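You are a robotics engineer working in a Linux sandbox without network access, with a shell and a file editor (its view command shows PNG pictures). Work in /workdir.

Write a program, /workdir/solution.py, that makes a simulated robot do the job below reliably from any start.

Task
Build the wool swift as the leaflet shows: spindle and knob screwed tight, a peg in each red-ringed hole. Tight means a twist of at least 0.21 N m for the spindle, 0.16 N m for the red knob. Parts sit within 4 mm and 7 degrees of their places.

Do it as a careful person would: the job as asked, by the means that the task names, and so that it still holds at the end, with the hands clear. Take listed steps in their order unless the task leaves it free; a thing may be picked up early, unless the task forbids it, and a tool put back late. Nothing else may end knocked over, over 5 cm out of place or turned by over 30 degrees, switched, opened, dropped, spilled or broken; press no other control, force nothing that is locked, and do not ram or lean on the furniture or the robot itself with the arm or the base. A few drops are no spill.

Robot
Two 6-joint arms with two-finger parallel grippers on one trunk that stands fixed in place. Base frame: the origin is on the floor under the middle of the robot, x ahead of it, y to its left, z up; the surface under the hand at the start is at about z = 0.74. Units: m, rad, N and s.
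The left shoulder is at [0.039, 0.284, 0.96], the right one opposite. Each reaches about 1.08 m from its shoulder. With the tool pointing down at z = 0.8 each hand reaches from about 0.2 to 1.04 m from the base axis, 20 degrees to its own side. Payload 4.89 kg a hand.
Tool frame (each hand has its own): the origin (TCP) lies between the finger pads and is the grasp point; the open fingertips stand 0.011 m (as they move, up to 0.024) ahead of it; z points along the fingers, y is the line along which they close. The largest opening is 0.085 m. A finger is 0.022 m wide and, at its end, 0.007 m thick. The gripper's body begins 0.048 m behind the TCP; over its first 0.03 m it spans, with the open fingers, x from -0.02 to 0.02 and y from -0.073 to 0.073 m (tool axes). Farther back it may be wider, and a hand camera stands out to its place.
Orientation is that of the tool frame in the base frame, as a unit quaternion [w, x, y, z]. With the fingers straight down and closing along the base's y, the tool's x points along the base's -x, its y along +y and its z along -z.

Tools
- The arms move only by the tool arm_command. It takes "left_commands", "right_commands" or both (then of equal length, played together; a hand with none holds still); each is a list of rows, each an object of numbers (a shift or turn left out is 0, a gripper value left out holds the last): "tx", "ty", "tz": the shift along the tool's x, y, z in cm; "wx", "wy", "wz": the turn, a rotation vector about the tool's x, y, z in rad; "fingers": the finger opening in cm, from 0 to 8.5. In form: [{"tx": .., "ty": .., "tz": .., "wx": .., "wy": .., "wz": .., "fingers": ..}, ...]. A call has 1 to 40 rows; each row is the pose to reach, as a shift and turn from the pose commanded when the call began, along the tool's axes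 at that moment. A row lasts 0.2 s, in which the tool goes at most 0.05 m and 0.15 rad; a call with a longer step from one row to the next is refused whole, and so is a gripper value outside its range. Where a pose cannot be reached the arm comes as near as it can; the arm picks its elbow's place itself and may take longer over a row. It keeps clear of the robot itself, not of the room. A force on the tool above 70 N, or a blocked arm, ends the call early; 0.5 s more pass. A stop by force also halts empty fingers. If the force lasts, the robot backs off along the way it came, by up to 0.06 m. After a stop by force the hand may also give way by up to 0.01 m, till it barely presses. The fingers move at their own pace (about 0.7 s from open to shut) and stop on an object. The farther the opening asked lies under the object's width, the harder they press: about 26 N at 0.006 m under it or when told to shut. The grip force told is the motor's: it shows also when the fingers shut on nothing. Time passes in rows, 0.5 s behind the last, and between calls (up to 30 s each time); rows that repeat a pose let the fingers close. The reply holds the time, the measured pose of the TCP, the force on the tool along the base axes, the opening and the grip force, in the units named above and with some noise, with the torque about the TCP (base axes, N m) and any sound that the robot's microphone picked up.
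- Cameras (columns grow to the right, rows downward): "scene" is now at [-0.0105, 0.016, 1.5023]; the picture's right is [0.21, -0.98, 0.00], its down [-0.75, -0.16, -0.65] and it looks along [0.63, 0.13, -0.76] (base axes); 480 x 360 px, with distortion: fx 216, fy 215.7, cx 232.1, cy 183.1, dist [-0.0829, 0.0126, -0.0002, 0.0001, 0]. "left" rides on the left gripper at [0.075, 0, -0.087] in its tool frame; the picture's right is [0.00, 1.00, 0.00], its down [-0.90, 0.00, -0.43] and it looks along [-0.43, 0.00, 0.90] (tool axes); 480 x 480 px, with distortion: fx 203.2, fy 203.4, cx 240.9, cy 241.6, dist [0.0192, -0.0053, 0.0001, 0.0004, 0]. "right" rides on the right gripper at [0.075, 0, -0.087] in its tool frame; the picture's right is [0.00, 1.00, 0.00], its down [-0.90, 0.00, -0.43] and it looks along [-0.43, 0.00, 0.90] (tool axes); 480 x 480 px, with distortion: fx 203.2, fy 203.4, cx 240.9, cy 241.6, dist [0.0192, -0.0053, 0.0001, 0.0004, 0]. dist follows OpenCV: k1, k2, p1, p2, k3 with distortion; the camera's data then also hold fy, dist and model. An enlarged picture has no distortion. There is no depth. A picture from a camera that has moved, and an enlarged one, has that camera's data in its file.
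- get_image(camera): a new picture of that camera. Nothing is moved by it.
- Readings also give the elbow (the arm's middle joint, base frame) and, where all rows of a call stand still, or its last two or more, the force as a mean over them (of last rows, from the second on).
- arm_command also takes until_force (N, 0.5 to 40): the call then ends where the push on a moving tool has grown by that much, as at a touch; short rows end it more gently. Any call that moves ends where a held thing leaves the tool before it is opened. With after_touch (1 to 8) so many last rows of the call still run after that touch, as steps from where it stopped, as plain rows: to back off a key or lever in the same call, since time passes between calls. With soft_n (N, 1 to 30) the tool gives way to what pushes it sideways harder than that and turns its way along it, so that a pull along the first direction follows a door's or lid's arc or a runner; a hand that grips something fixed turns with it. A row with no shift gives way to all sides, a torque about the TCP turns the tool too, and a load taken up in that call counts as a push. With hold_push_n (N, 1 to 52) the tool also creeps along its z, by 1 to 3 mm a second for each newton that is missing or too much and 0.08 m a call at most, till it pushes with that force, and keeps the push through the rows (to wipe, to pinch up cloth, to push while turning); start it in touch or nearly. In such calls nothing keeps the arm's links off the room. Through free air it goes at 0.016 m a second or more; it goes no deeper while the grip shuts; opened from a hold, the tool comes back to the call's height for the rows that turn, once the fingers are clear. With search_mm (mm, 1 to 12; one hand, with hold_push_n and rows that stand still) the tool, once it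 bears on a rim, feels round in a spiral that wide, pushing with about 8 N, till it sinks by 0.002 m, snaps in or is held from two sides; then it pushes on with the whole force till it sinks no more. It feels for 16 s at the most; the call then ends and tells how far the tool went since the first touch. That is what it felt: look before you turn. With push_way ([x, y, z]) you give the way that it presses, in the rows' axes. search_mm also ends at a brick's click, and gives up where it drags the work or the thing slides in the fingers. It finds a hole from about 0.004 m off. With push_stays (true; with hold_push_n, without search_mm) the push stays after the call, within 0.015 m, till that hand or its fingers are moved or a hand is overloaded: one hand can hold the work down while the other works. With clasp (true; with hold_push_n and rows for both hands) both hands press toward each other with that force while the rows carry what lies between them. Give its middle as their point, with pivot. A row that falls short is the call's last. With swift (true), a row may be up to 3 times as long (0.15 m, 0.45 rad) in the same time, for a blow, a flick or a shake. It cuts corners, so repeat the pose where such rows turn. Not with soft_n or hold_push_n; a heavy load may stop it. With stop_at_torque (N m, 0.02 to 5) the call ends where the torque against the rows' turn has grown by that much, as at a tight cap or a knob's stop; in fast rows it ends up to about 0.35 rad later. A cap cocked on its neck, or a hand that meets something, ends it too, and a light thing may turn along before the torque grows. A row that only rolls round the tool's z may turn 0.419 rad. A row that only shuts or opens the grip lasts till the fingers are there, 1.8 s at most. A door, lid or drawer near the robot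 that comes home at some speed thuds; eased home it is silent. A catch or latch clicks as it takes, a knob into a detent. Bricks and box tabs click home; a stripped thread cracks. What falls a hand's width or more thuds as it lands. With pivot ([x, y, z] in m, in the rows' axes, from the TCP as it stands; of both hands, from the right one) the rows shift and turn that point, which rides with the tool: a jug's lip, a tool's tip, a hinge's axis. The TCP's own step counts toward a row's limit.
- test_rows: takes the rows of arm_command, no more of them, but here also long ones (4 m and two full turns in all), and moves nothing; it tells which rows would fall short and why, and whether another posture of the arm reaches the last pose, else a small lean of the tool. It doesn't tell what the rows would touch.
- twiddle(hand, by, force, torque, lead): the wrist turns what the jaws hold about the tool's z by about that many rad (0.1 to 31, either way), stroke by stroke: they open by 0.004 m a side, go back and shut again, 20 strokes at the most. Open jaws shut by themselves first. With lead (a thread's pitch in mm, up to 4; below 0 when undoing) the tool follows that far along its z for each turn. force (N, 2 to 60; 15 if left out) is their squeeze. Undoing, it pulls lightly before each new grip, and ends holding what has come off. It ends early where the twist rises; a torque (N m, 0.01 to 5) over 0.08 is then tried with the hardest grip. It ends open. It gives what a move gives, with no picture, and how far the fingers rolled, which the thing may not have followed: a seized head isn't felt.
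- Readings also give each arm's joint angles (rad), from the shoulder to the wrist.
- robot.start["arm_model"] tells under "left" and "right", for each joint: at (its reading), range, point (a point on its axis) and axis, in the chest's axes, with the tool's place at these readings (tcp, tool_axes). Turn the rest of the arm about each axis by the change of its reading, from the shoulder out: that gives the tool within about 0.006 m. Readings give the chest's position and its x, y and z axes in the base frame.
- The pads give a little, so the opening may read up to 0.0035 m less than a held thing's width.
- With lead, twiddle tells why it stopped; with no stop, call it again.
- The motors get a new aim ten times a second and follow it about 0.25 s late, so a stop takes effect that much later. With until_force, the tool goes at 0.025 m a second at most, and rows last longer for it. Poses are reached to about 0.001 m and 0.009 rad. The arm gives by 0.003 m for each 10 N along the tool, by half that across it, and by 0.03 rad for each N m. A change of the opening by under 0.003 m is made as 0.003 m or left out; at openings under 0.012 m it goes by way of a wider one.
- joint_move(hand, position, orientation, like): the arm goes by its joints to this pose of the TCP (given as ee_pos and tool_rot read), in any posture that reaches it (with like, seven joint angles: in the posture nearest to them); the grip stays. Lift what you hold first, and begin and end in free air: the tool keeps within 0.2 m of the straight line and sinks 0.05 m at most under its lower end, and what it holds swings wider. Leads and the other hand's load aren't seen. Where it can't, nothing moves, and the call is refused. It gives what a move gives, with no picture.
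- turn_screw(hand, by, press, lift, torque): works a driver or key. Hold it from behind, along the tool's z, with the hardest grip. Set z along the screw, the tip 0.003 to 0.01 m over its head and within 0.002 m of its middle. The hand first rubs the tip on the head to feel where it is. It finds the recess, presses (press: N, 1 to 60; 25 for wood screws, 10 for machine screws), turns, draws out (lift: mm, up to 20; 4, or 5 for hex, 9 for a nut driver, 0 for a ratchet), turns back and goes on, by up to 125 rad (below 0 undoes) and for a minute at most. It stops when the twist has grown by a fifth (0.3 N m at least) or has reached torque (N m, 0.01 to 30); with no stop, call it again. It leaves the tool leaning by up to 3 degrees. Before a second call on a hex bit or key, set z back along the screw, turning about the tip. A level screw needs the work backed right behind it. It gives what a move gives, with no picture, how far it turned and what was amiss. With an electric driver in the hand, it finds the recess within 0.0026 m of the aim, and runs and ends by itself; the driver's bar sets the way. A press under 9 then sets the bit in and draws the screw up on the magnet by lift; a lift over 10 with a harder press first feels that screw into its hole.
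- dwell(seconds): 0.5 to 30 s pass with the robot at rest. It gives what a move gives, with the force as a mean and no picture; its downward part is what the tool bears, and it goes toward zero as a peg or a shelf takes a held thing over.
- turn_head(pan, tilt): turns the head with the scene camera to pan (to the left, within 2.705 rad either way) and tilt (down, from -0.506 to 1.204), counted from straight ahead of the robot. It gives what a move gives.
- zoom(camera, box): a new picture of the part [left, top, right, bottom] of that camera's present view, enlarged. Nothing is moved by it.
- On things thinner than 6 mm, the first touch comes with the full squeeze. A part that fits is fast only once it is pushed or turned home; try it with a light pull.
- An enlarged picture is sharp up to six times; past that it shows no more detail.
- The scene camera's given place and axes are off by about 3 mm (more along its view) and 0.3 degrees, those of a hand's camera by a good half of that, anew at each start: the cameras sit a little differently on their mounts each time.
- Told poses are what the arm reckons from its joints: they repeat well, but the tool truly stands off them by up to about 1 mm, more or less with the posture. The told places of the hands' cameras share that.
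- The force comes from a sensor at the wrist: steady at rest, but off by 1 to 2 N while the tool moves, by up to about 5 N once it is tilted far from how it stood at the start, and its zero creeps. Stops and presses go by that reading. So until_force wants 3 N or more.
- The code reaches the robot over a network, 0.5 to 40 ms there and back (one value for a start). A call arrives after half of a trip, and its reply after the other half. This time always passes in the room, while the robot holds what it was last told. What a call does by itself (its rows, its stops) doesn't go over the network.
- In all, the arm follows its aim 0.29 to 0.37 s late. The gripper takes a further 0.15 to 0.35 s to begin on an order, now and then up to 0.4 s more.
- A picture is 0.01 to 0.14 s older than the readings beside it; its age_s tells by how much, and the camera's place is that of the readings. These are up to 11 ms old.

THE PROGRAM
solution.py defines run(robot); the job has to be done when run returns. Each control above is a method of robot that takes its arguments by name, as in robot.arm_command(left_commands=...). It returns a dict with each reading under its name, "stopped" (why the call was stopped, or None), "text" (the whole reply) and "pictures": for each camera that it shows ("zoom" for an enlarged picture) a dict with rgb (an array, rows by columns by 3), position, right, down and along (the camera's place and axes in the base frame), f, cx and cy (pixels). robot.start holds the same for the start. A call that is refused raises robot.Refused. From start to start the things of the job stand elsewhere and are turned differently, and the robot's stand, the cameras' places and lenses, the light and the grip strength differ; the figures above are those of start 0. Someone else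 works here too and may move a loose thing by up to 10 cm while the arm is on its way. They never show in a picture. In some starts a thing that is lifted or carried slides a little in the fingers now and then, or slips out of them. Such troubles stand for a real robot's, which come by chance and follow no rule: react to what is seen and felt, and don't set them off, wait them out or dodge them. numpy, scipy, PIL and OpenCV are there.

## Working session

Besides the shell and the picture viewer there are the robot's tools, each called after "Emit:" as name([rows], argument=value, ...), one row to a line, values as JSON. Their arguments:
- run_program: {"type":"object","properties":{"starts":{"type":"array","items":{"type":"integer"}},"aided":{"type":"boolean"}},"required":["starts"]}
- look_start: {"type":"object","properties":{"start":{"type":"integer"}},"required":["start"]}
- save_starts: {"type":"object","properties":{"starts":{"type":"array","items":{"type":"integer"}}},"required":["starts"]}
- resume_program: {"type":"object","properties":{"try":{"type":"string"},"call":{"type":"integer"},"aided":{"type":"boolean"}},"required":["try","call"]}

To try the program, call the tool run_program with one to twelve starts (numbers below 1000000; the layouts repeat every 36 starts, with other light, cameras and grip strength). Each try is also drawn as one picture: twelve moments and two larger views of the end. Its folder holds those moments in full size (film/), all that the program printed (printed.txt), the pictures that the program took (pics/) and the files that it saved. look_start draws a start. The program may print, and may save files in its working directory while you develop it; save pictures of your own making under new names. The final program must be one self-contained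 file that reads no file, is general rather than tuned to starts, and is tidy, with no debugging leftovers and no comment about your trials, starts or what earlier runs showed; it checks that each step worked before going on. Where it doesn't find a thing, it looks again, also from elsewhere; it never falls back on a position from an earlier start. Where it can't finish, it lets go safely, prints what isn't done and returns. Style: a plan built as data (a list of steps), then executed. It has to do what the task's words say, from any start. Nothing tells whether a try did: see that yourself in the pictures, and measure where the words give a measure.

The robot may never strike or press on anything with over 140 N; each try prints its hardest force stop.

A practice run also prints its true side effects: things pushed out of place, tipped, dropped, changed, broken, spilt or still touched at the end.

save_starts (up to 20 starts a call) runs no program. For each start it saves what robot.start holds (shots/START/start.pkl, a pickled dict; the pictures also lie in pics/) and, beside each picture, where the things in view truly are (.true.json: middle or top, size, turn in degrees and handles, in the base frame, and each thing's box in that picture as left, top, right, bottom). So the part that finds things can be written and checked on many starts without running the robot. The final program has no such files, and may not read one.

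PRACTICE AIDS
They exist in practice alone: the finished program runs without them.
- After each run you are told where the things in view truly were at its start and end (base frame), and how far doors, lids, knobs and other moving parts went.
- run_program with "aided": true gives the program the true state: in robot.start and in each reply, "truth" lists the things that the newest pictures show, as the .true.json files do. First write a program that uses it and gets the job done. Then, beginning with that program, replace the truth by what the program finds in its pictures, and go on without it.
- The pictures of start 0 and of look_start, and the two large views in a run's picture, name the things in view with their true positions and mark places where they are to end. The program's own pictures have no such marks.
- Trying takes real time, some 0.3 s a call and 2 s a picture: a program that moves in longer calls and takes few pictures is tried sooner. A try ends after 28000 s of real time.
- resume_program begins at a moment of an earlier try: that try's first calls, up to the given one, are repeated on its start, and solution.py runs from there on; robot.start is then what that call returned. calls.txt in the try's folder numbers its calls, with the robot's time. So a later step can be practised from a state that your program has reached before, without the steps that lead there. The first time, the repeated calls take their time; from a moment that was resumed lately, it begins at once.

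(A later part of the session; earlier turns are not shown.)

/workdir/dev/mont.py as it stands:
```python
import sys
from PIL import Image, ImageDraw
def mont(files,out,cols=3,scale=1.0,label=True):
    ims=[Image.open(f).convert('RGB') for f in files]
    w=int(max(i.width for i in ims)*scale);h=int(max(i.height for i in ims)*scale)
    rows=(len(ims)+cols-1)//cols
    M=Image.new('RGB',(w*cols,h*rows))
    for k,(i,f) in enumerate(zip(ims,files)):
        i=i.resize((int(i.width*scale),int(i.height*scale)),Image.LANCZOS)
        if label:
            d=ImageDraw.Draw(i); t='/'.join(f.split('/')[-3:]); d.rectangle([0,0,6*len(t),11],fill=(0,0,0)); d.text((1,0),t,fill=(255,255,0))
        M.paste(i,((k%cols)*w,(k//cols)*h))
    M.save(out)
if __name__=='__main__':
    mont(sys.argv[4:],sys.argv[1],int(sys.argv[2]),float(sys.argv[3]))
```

View /tmp/t28.png

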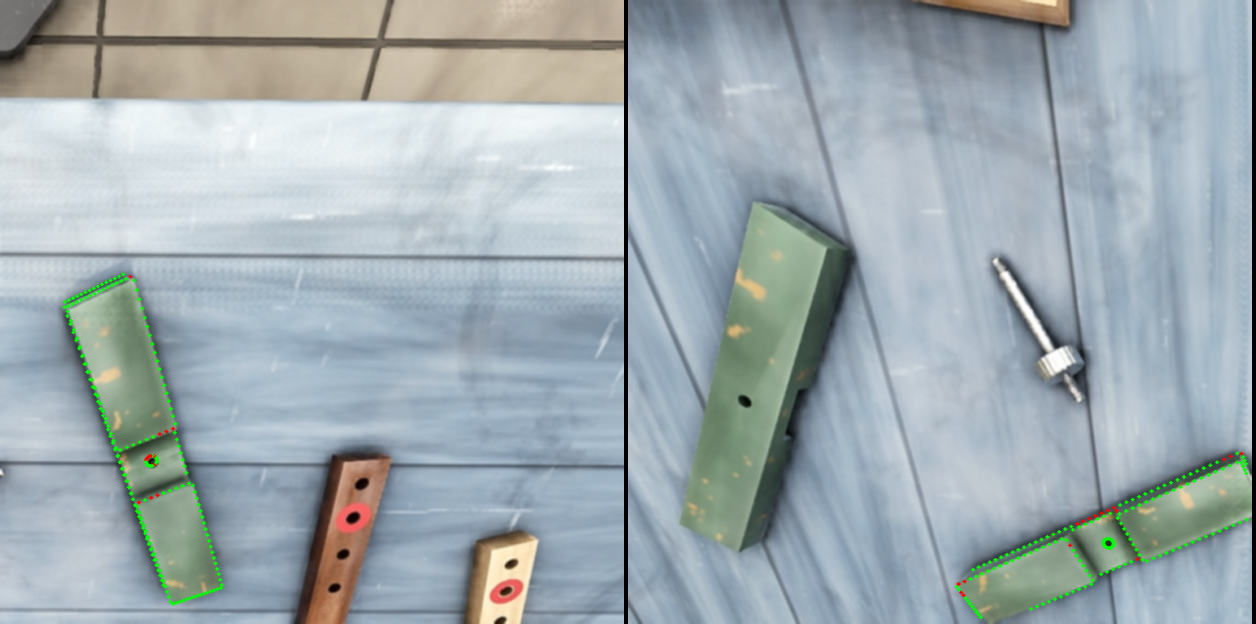

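Emit:
run_program(starts=[32,33,34,35])

```text
start 32: the program ran to its end; ended at 1221 s after 403 calls; force stops 0; side effects: none; picture: runs/048_start32/film.png
truly, at the start (base frame, m): lower foot middle [0.793, 0.294, 0.753], turned 177.0 degrees; upper foot middle [0.866, 0.039, 0.753], turned 0.0 degrees; wooden spacer middle [0.741, -0.112, 0.775], turned -88.0 degrees; bearing ring middle [0.709, -0.052, 0.768], turned -88.0 degrees; dark arm middle [0.867, 0.491, 0.749], turned -6.0 degrees; pale arm middle [0.885, 0.606, 0.749], turned 6.0 degrees; brass collar middle [0.661, -0.116, 0.768], turned -88.0 degrees; peg middle [0.919, -0.044, 0.798], turned -88.0 degrees; peg middle [0.921, -0.104, 0.798], turned -88.0 degrees; peg middle [0.864, -0.046, 0.798], turned -88.0 degrees; peg middle [0.866, -0.106, 0.798], turned -88.0 degrees; spindle middle [0.912, 0.125, 0.753], turned -135.0 degrees; red knob middle [0.806, -0.113, 0.776], turned -88.0 degrees; parts board middle [0.785, -0.079, 0.752], turned -88.0 degrees
truly, at the end (base frame, m): lower foot middle [0.546, 0.149, 0.753], turned -136.0 degrees; upper foot middle [0.546, 0.149, 0.753], turned 134.0 degrees; wooden spacer middle [0.546, 0.149, 0.791], turned 173.0 degrees; bearing ring middle [0.546, 0.149, 0.806], turned -98.0 degrees; dark arm middle [0.546, 0.149, 0.82], turned -91.0 degrees; pale arm middle [0.546, 0.149, 0.82], turned -1.0 degrees; brass collar middle [0.546, 0.149, 0.833], turned -70.0 degrees; peg middle [0.396, 0.151, 0.863], turned -61.0 degrees; peg middle [0.696, 0.147, 0.863], turned -77.0 degrees; peg middle [0.548, 0.299, 0.863], turned -60.0 degrees; peg middle [0.544, -0.001, 0.863], turned -60.0 degrees; spindle middle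 [0.546, 0.149, 0.798], turned 111.0 degrees; red knob middle [0.546, 0.149, 0.852], turned -57.0 degrees
Done: find the parts.
Done: lay the lower foot, notch up.
Done: check the cameras.
Done: lay the upper foot across it.
Done: stand the spindle in the feet.
Done: screw the spindle tight.
Trouble: the left arm was stopped on its way: stopped in row 7 (left hand): the held thing left the tool; the commanded pose is now the measured one.
Looking for the spacer.
Done: slide on the wooden spacer.
Done: slide on the bearing ring.
Done: slide on the dark arm, notch up.
Trouble: the left arm was stopped on its way: stopped in row 13 (left hand): the held thing left the tool; the commanded pose is now the measured one.
Looking for the pale arm.
Done: lay the pale arm across it.
Trouble: the left arm was stopped on its way: stopped in row 6 (left hand): the held thing left the tool; the commanded pose is now the measured one.
Looking for the collar.
Done: slide on the brass collar.
Done: set the red knob on the spindle.
Done: screw the knob tight.
Done: set the arms between the feet.
Done: put in peg 1.
Done: put in peg 2.
Done: put in peg 3.
Done: put in peg 4.
Done: check the arms' angle.
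Done: move the hands clear.

start 33: the program ran to its end; ended at 903 s after 328 calls; force stops 0; side effects: none; picture: runs/048_start33/film.png
truly, at the start (base frame, m): lower foot middle [0.724, 0.481, 0.753], turned -9.0 degrees; upper foot middle [0.73, 0.033, 0.753], turned -11.0 degrees; wooden spacer middle [0.683, -0.139, 0.775], turned -93.0 degrees; bearing ring middle [0.656, -0.075, 0.768], turned -93.0 degrees; dark arm middle [0.835, 0.56, 0.749], turned 0.0 degrees; pale arm middle [0.707, 0.654, 0.749], turned 9.0 degrees; brass collar middle [0.603, -0.134, 0.768], turned -93.0 degrees; peg middle [0.866, -0.088, 0.798], turned -93.0 degrees; peg middle [0.862, -0.148, 0.798], turned -93.0 degrees; peg middle [0.811, -0.085, 0.798], turned -93.0 degrees; peg middle [0.807, -0.145, 0.798], turned -93.0 degrees; spindle middle [0.87, 0.247, 0.753], turned 67.0 degrees; red knob middle [0.747, -0.146, 0.776], turned -93.0 degrees; parts board middle [0.729, -0.11, 0.752], turned -93.0 degrees
truly, at the end (base frame, m): lower foot middle [0.498, 0.131, 0.753], turned 45.0 degrees; upper foot middle [0.498, 0.131, 0.753], turned -45.0 degrees; wooden spacer middle [0.498, 0.132, 0.791], turned -75.0 degrees; bearing ring middle [0.498, 0.131, 0.806], turned -105.0 degrees; dark arm middle [0.498, 0.132, 0.82], turned -90.0 degrees; pale arm middle [0.498, 0.132, 0.82], turned 0.0 degrees; peg middle [0.866, -0.088, 0.798], turned -93.0 degrees; peg middle [0.862, -0.148, 0.798], turned -93.0 degrees; peg middle [0.811, -0.085, 0.798], turned -93.0 degrees; peg middle [0.807, -0.145, 0.798], turned -93.0 degrees; spindle middle [0.498, 0.131, 0.798], turned 173.0 degrees; red knob middle [0.747, -0.146, 0.776], turned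 -93.0 degrees; lavender basket middle [0.72, -0.695, 0.775], turned -90.0 degrees
Done: find the parts.
Done: lay the lower foot, notch up.
Done: check the cameras.
Done: lay the upper foot across it.
Done: stand the spindle in the feet.
Done: screw the spindle tight.
Done: slide on the wooden spacer.
Done: slide on the bearing ring.
Done: slide on the dark arm, notch up.
Trouble: the left arm was stopped on its way: stopped in row 8 (left hand): the held thing left the tool; the commanded pose is now the measured one.
Looking for the pale arm.
Done: lay the pale arm across it.
Trouble: the right arm was stopped on its way: stopped in row 12 (right hand): the held thing left the tool; the commanded pose is now the measured one.
Trouble: the collar does not sit in its place.
Looking for the collar.
Trouble: the collar is not seen where it was expected.
Trouble: the collar is not seen where it was expected.
Trouble: there is no room to take the collar.
Trouble: there is no room to take the collar.
Trouble: there is no room to take the collar.
Trouble: there is no room to take the collar.
Not done: slide on the brass collar; set the red knob on the spindle; screw the knob tight; set the arms between the feet; put in peg 1; put in peg 2; put in peg 3; put in peg 4; check the arms' angle; move the hands clear.

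start 34: the program ran to its end; ended at 1825 s after 592 calls; force stops 0; side effects: none; picture: runs/048_start34/film.png
truly, at the start (base frame, m): lower foot middle [0.7, 0.212, 0.753], turned 69.0 degrees; upper foot middle [0.905, 0.3, 0.753], turned -125.0 degrees; wooden spacer middle [0.664, -0.095, 0.775], turned -90.0 degrees; bearing ring middle [0.634, -0.034, 0.768], turned -90.0 degrees; dark arm middle [0.768, 0.523, 0.749], turned 2.0 degrees; pale arm middle [0.765, 0.638, 0.749], turned 6.0 degrees; brass collar middle [0.584, -0.096, 0.768], turned -90.0 degrees; peg middle [0.844, -0.032, 0.798], turned -90.0 degrees; peg middle [0.844, -0.092, 0.798], turned -90.0 degrees; peg middle [0.789, -0.033, 0.798], turned -90.0 degrees; peg middle [0.789, -0.093, 0.798], turned -90.0 degrees; spindle middle [0.885, 0.1, 0.753], turned 93.0 degrees; red knob middle [0.729, -0.098, 0.776], turned -90.0 degrees; parts board middle [0.709, -0.063, 0.752], turned -90.0 degrees
truly, at the end (base frame, m): lower foot middle [0.466, 0.171, 0.753], turned 44.0 degrees; upper foot middle [0.466, 0.171, 0.753], turned 134.0 degrees; wooden spacer middle [0.466, 0.171, 0.791], turned -85.0 degrees; bearing ring middle [0.465, 0.171, 0.806], turned -97.0 degrees; dark arm middle [0.466, 0.171, 0.82], turned -91.0 degrees; pale arm middle [0.466, 0.171, 0.82], turned -1.0 degrees; brass collar middle [0.466, 0.171, 0.833], turned -74.0 degrees; peg middle [0.616, 0.168, 0.863], turned -82.0 degrees; peg middle [0.316, 0.174, 0.863], turned -47.0 degrees; peg middle [0.463, 0.021, 0.863], turned -77.0 degrees; peg middle [0.469, 0.092, 0.76], turned 1.0 degrees; spindle middle [0.466, 0.171, 0.798], turned 162.0 degrees; red knob middle [0.466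, 0.171, 0.852], turned -86.0 degrees; sieve plate middle [0.61, -0.78, 0.752], turned -90.0 degrees; lavender basket middle [0.67, -0.695, 0.775], turned -90.0 degrees; spirit burner middle [0.615, -0.865, 0.762], turned -90.0 degrees
 brass collar.
Done: set the red knob on the spindle.
Done: screw the knob tight.
Done: set the arms between the feet.
Trouble: the right arm was stopped on its way: stopped in row 14 (right hand): the held thing left the tool; the commanded pose is now the measured one.
Looking for the peg 1.
Trouble: the right arm fell short of its goal.
Trouble: the peg 1 is not seen where it was expected.
Trouble: the peg 1 is not seen where it was expected.
Trouble: the peg 1 is not seen where it was expected.
Trouble: the peg 1 is not seen where it was expected.
Trouble: the peg 1 is not seen where it was expected.
Trouble: the peg 1 is not seen where it was expected.
Trouble: the peg 1 is not seen where it was expected.
Trouble: the peg 1 is not seen where it was expected.
Trouble: the peg 1 was not found.
Done: put in peg 2.
Done: put in peg 3.
Done: put in peg 4.
Looking for the peg 1.
Trouble: the peg 1 is not seen where it was expected.
Trouble: the peg 1 is not seen where it was expected.
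Trouble: the peg 1 is not seen where it was expected.
Trouble: the peg 1 is not seen where it was expected.
Trouble: the peg 1 is not seen where it was expected.
Trouble: the peg 1 is not seen where it was expected.
Trouble: the peg 1 is not seen where it was expected.
Trouble: the right arm does not reach far enough.
Trouble: the right arm does not reach far enough.
Trouble: the peg 1 was not found.
Looking for the peg 1.
Trouble: the peg 1 is not seen where it was expected.
Trouble: the peg 1 is not seen where it was expected.
Trouble: the peg 1 is not seen where it was expected.
Trouble: the peg 1 is not seen where it was expected.
Trouble: the peg 1 is not seen where it was expected.
Trouble: the peg 1 is not seen where it was expected.
Trouble: the peg 1 is not seen where it was expected.
Trouble: the peg 1 is not seen where it was expected.
Trouble: the peg 1 is not seen where it was expected.
Trouble: the peg 1 was not found.
Looking for the peg 1.
Trouble: the peg 1 is not seen where it was expected.
Trouble: the peg 1 is not seen where it was expected.
Trouble: the peg 1 is not seen where it was expected.
Trouble: the peg 1 is not seen where it was expected.
Trouble: the peg 1 is not seen where it was expected.
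Trouble: the peg 1 is not seen where it was expected.
Trouble: the right arm does not reach far enough.
Trouble: the peg 1 is not seen where it was expected.
Trouble: the peg 1 was not found.
Not done: put in peg 1; check the arms' angle; move the hands clear.

start 35: the program ran to its end; ended at 1142 s after 372 calls; force stops 0; side effects: none; picture: runs/048_start35/film.png
truly, at the start (base frame, m): lower foot middle [0.777, 0.2, 0.753], turned 27.0 degrees; upper foot middle [0.96, 0.14, 0.753], turned 91.0 degrees; wooden spacer middle [0.739, -0.175, 0.775], turned -94.0 degrees; bearing ring middle [0.713, -0.111, 0.768], turned -94.0 degrees; dark arm middle [0.796, 0.43, 0.749], turned -2.0 degrees; pale arm middle [0.912, 0.567, 0.749], turned -170.0 degrees; brass collar middle [0.659, -0.17, 0.768], turned -94.0 degrees; peg middle [0.922, -0.124, 0.798], turned -94.0 degrees; peg middle [0.919, -0.184, 0.798], turned -94.0 degrees; peg middle [0.867, -0.121, 0.798], turned -94.0 degrees; peg middle [0.864, -0.181, 0.798], turned -94.0 degrees; spindle middle [0.899, -0.297, 0.753], turned 175.0 degrees; red knob middle [0.804, -0.182, 0.776], turned -94.0 degrees; parts board middle [0.786, -0.146, 0.752], turned -94.0 degrees
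truly, at the end (base frame, m): lower foot middle [0.591, 0.091, 0.753], turned 44.0 degrees; upper foot middle [0.591, 0.091, 0.753], turned 134.0 degrees; wooden spacer middle [0.591, 0.091, 0.791], turned -102.0 degrees; bearing ring middle [0.59, 0.091, 0.806], turned -81.0 degrees; dark arm middle [0.59, 0.091, 0.82], turned -91.0 degrees; pale arm middle [0.59, 0.091, 0.82], turned 179.0 degrees; brass collar middle [0.59, 0.091, 0.833], turned -59.0 degrees; peg middle [0.74, 0.088, 0.863], turned -76.0 degrees; peg middle [0.44, 0.094, 0.863], turned -61.0 degrees; peg middle [0.588, -0.059, 0.863], turned -92.0 degrees; peg middle [0.593, 0.241, 0.863], turned -46.0 degrees; spindle middle [0.591, 0.091, 0.798], turned 74.0 degrees; red knob middle [0.591, 0.091, 0.852], turned -115.0 degrees
Done: find the parts.
Done: lay the lower foot, notch up.
Done: check the cameras.
Done: lay the upper foot across it.
Done: stand the spindle in the feet.
Done: screw the spindle tight.
Trouble: the spacer is not seen where it was expected.
Looking for the spacer.
Done: slide on the wooden spacer.
Done: slide on the bearing ring.
Done: slide on the dark arm, notch up.
Done: lay the pale arm across it.
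Done: slide on the brass collar.
Done: set the red knob on the spindle.
Done: screw the knob tight.
Done: set the arms between the feet.
Done: put in peg 1.
Done: put in peg 2.
Done: put in peg 3.
Done: put in peg 4.
Done: check the arms' angle.
Done: move the hands clear.
```

```bash
cd /workdir; cat runs/048_start34/printed.txt | head -24; P=runs/048_start33/pics; ls $P | grep zoom.png | tail -45 | tr '\n' ' '; python3 dev/mont.py /tmp/m33.png 5 0.52 $(ls $P/*zoom.png | tail -44 | head -20)
```

```text
Done: find the parts.
Done: lay the lower foot, notch up.
Done: check the cameras.
Done: lay the upper foot across it.
Done: stand the spindle in the feet.
Done: screw the spindle tight.
Done: slide on the wooden spacer.
Done: slide on the bearing ring.
Done: slide on the dark arm, notch up.
Done: lay the pale arm across it.
Done: slide on the brass collar.
Done: set the red knob on the spindle.
Done: screw the knob tight.
Done: set the arms between the feet.
Trouble: the right arm was stopped on its way: stopped in row 14 (right hand): the held thing left the tool; the commanded pose is now the measured one.
Looking for the peg 1.
Trouble: the right arm fell short of its goal.
Trouble: the peg 1 is not seen where it was expected.
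Trouble: the peg 1 is not seen where it was expected.
Trouble: the peg 1 is not seen where it was expected.
Trouble: the peg 1 is not seen where it was expected.
Trouble: the peg 1 is not seen where it was expected.
Trouble: the peg 1 is not seen where it was expected.
Trouble: the peg 1 is not seen where it was expected.
259_zoom.png 261_zoom.png 262_zoom.png 265_zoom.png 268_zoom.png 272_zoom.png 278_zoom.png 282_zoom.png 285_zoom.png 294_zoom.png 295_zoom.png 297_zoom.png 298_zoom.png 300_zoom.png 303_zoom.png 305_zoom.png 306_zoom.png 308_zoom.png 309_zoom.png 311_zoom.png 313_zoom.png 315_zoom.png 321_zoom.png 322_zoom.png 324_zoom.png 325_zoom.png 327_zoom.png 329_zoom.png 334_zoom.png 335_zoom.png 337_zoom.png 338_zoom.png 341_zoom.png 343_zoom.png 348_zoom.png 349_zoom.png 351_zoom.png 352_zoom.png 354_zoom.png 356_zoom.png 361_zoom.png 362_zoom.png 365_zoom.png 366_zoom.png 368_zoom.png 
```

View /tmp/m33.png

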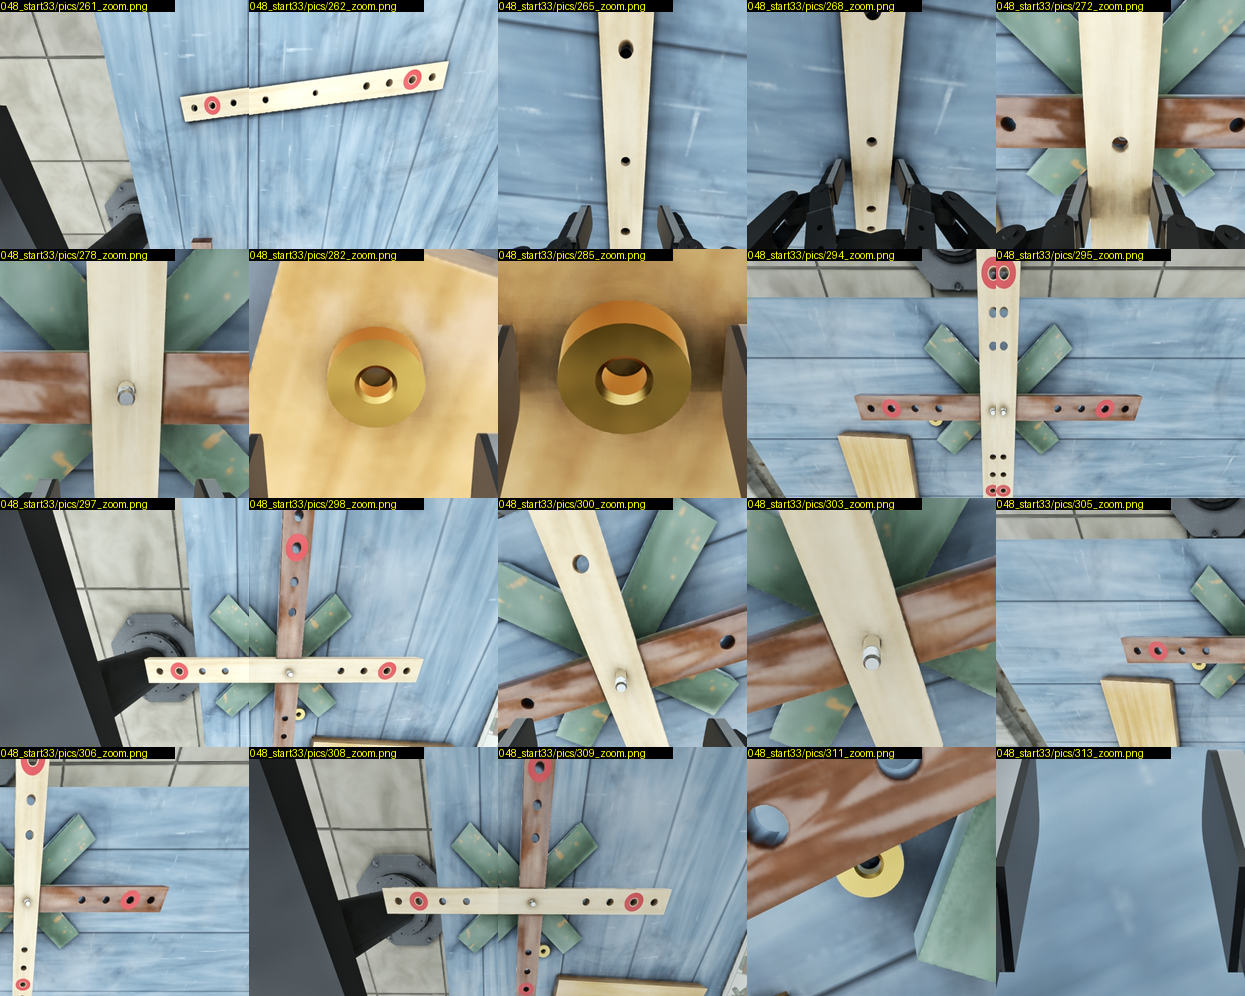

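View /workdir/runs/048_start34/film.png

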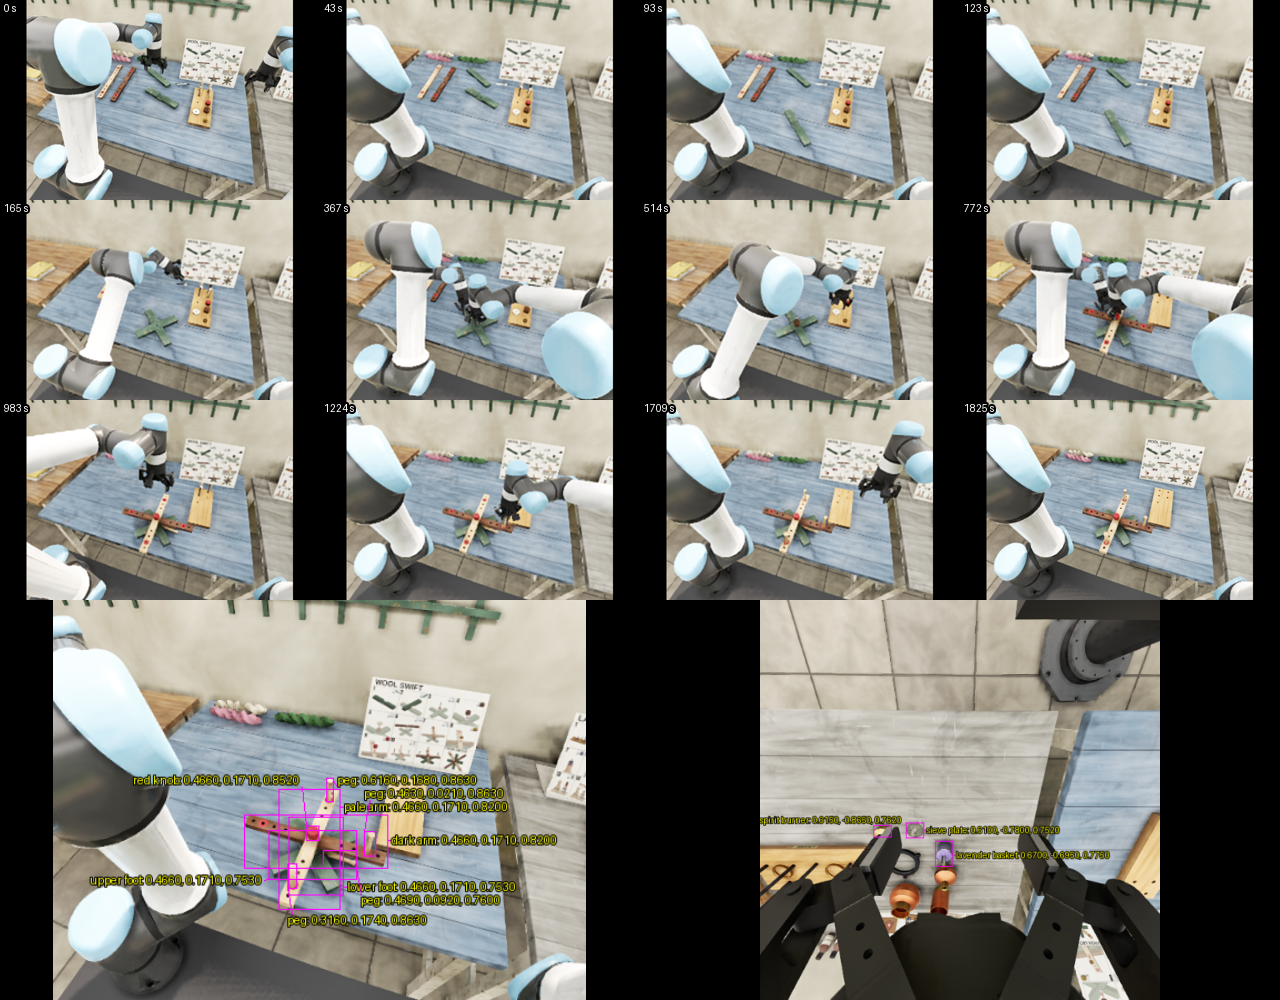

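```bash
cd /workdir && cat dev/drop.py; cat dev/ls.sh; P=runs/048_start34/pics; ls $P | grep zoom.png | sed 's/_zoom.png//' | tr '\n' ' ' | cut -c 1-700; echo; grep -n "" runs/048_start34/calls.txt | sed -n 262,300p | awk '{printf "%s:%s:%s ", $1,$2,substr($4,1,3)}'; echo; sed -n 236,275p runs/048_start33/calls.txt | awk '{printf "%s:%s:%s ", $1,$2,substr($4,1,3)}'; ls runs/0{37,38,39,40,41,42,43,45}*/state*.pkl | sed 's/runs.//' | tr '\n' ' ' | cut -c1-1500
```

```text
# ---- development: provoked drops
import random
DROPPED=set(); ONLY=globals().get('ONLY'); SEED=globals().get('SEED',0); SHARE=globals().get('SHARE',(0.05,0.8)); KEEP=globals().get('KEEP',())
@wrap(Arm,'move')
def _(g,s,*w,**k):
    if s.held and len(w)>1 and s.held.name not in DROPPED and (not ONLY or s.held.name in ONLY) and gap(s.pose,w[-1])>0.08:
        name=s.held.name; DROPPED.add(name)
        if name in KEEP:
            g(s,*w,**k); log('KEEP',name); raise Trouble('TEST')
        share=random.Random(f"{SEED}{name}{_D['start']['left_ee_pos']}").uniform(*SHARE)
        poses=[]
        for a,b in itertools.pairwise([s.aim,*w]): poses+=s.leg(a,b,0.04)
        n=int(len(poses)*share); poses=poses[:n+4]
        if n>12: s.play(poses[:n-8]); poses=poses[n-8:]; n=8
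        rows=[]
        for i,pose in enumerate(poses):
            c=inverse(s.aim)@pose; rows.append(dict(zip(ROW_KEYS,np.r_[c[:3,3]*100,turn_of(c)].tolist())))
            if i>=n: rows[-1]['fingers']=100*s.width+0.8
        s.link.call('arm_command',**{f'{s.side}_commands':rows}); s.lose_aim(); s.play([s.aim],fingers=0)
        log('DROP',name,f'{share:.2f}',np.round(s.load[:3,3],3)); b=_D['b']
        pickle.dump(dict(parts={n:(None if p is s.held else p.pose,p.built) for n,p in b.bench.parts.items()},lost={n:(s.load if p is s.held else p.lost_at) for n,p in b.bench.parts.items() if p is s.held or p.pose is None},front=b.bench.edges,corr=[x.correction for x in b.arms],start=_D['start'],calls=_D['calls'],words=_D['words']),open(f"state{_D['calls']}.pkl",'wb'))
        raise Trouble('TEST')
    return g(s,*w,**k)
#!/bin/bash
cd /workdir; d=$(ls -d runs/${1:-*} | tail -1); echo $d
grep -E "DROP|KEEP|>>|spot|roll|loose|MOVED|STOP|NONE|VIA|CRASH|Error" $d/log.txt | grep -v "Trouble: TEST" | cut -c1-${2:-150} | head -${3:-70}
004 005 007 008 012 013 016 017 022 025 030 035 038 040 043 045 051 054 056 059 060 064 068 073 082 085 088 093 103 105 115 129 145 149 153 158 161 164 168 177 179 182 186 194 196 199 203 213 215 218 222 230 232 235 239 247 249 255 267 283 294 297 300 310 311 313 314 316 318 319 321 322 328 331 333 334 336 337 340 341 343 344 347 351 354 357 358 360 361 363 364 367 368 370 371 374 376 378 383 384 386 387 389 392 395 399 407 409 412 416 422 424 427 431 437 441 442 444 445 447 449 451 453 454 456 457 460 461 463 464 468 471 474 477 478 480 481 483 484 487 488 490 491 494 499 500 502 503 505 507 508 510 511 513 515 517 519 520 522 523 526 527 529 530 533 535 538 541 542 544 545 547 548 551 552 

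262:262:958.6:arm 263:263:958.6:zoo 264:264:959.9:arm 265:265:961.9:arm 266:266:967.5:arm 267:267:969.0:arm 268:268:970.6:arm 269:269:972.3:arm 270:270:978.6:arm 271:271:983.0:arm 272:272:983.0:zoo 273:273:983.0:zoo 274:274:987.3:arm 275:275:987.3:zoo 276:276:987.3:zoo 277:277:991.9:arm 278:278:991.9:zoo 279:279:994.9:arm 280:280:994.9:zoo 281:281:994.9:zoo 282:282:999.2:arm 283:283:999.2:zoo 284:284:999.2:zoo 285:285:1019.5:arm 286:286:1025.2:arm 287:287:1026.3:arm 288:288:1034.8:arm 289:289:1034.8:zoo 290:290:1040.6:arm 291:291:1046.4:arm 292:292:1046.4:zoo 293:293:1051.5:arm 294:294:1051.6:zoo 295:295:1051.6:zoo 296:296:1054.9:arm 297:297:1054.9:zoo 298:298:1054.9:zoo 299:299:1058.8:arm 300:300:1063.1:arm 
236:700.2:zoo 237:701.7:arm 238:703.2:arm 239:707.8:arm 240:709.3:arm 241:711.4:arm 242:711.4:zoo 243:717.4:arm 244:723.0:arm 245:723.0:zoo 246:725.5:arm 247:727.8:arm 248:727.8:zoo 249:729.8:arm 250:731.9:arm 251:735.9:arm 252:737.4:arm 253:739.1:arm 254:740.8:arm 255:747.0:arm 256:751.6:arm 257:751.6:zoo 258:751.6:zoo 259:756.0:arm 260:756.0:zoo 261:756.0:zoo 262:760.5:arm 263:760.5:zoo 264:762.5:arm 265:762.5:zoo 266:765.8:arm 267:765.8:zoo 268:765.8:zoo 269:770.2:arm 270:770.2:zoo 271:770.2:zoo 272:781.5:arm 273:781.5:zoo 274:790.6:arm 275:790.6:zoo 037_start37/state102.pkl 037_start37/state134.pkl 037_start37/state14.pkl 037_start37/state150.pkl 037_start37/state167.pkl 037_start37/state187.pkl 037_start37/state205.pkl 037_start37/state220.pkl 037_start37/state229.pkl 037_start37/state28.pkl 037_start37/state352.pkl 037_start37/state384.pkl 037_start37/state398.pkl 037_start37/state408.pkl 037_start37/state47.pkl 037_start37/state481.pkl 037_start37/state491.pkl 037_start37/state609.pkl 037_start37/state618.pkl 037_start37/state63.pkl 037_start37/state657.pkl 037_start37/state667.pkl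 037_start37/state917.pkl 037_start37/state919.pkl 037_start37/state920.pkl 037_start38/state132.pkl 037_start38/state14.pkl 037_start38/state149.pkl 037_start38/state165.pkl 037_start38/state184.pkl 037_start38/state202.pkl 037_start38/state219.pkl 037_start38/state228.pkl 037_start38/state28.pkl 037_start38/state47.pkl 037_start38/state66.pkl 037_start38/state98.pkl 038_start11/state275.pkl 038_start11/state310.pkl 038_start11/state354.pkl 038_start11/state363.pkl 038_start11/state398.pkl 038_start11/state407.pkl 038_start11/state457.pkl 038_start11/state459.pkl 038_start11/state460.pkl 039_start11/state275.pkl 039_start11/state310.pkl 039_start11/state319.pkl 039_start11/state354.pkl 039_start11/state363.pkl 039_start11/state396.pkl 039_start11/state405.pkl 039_start11/state465.pkl 039_start11/state467.pkl 039_start11/state468.pkl 040_start11/state275.pkl 040_start11/state309.pkl 040_start11/state318.pkl 040_start11/state356.pkl 040_start
```

Emit:
save_starts(starts=[33,34])

```text
shots/33: start.pkl, pics/000_scene.true.json, pics/000_right.true.json, pics/000_left.true.json
shots/34: start.pkl, pics/000_scene.true.json, pics/000_right.true.json, pics/000_left.true.json
```

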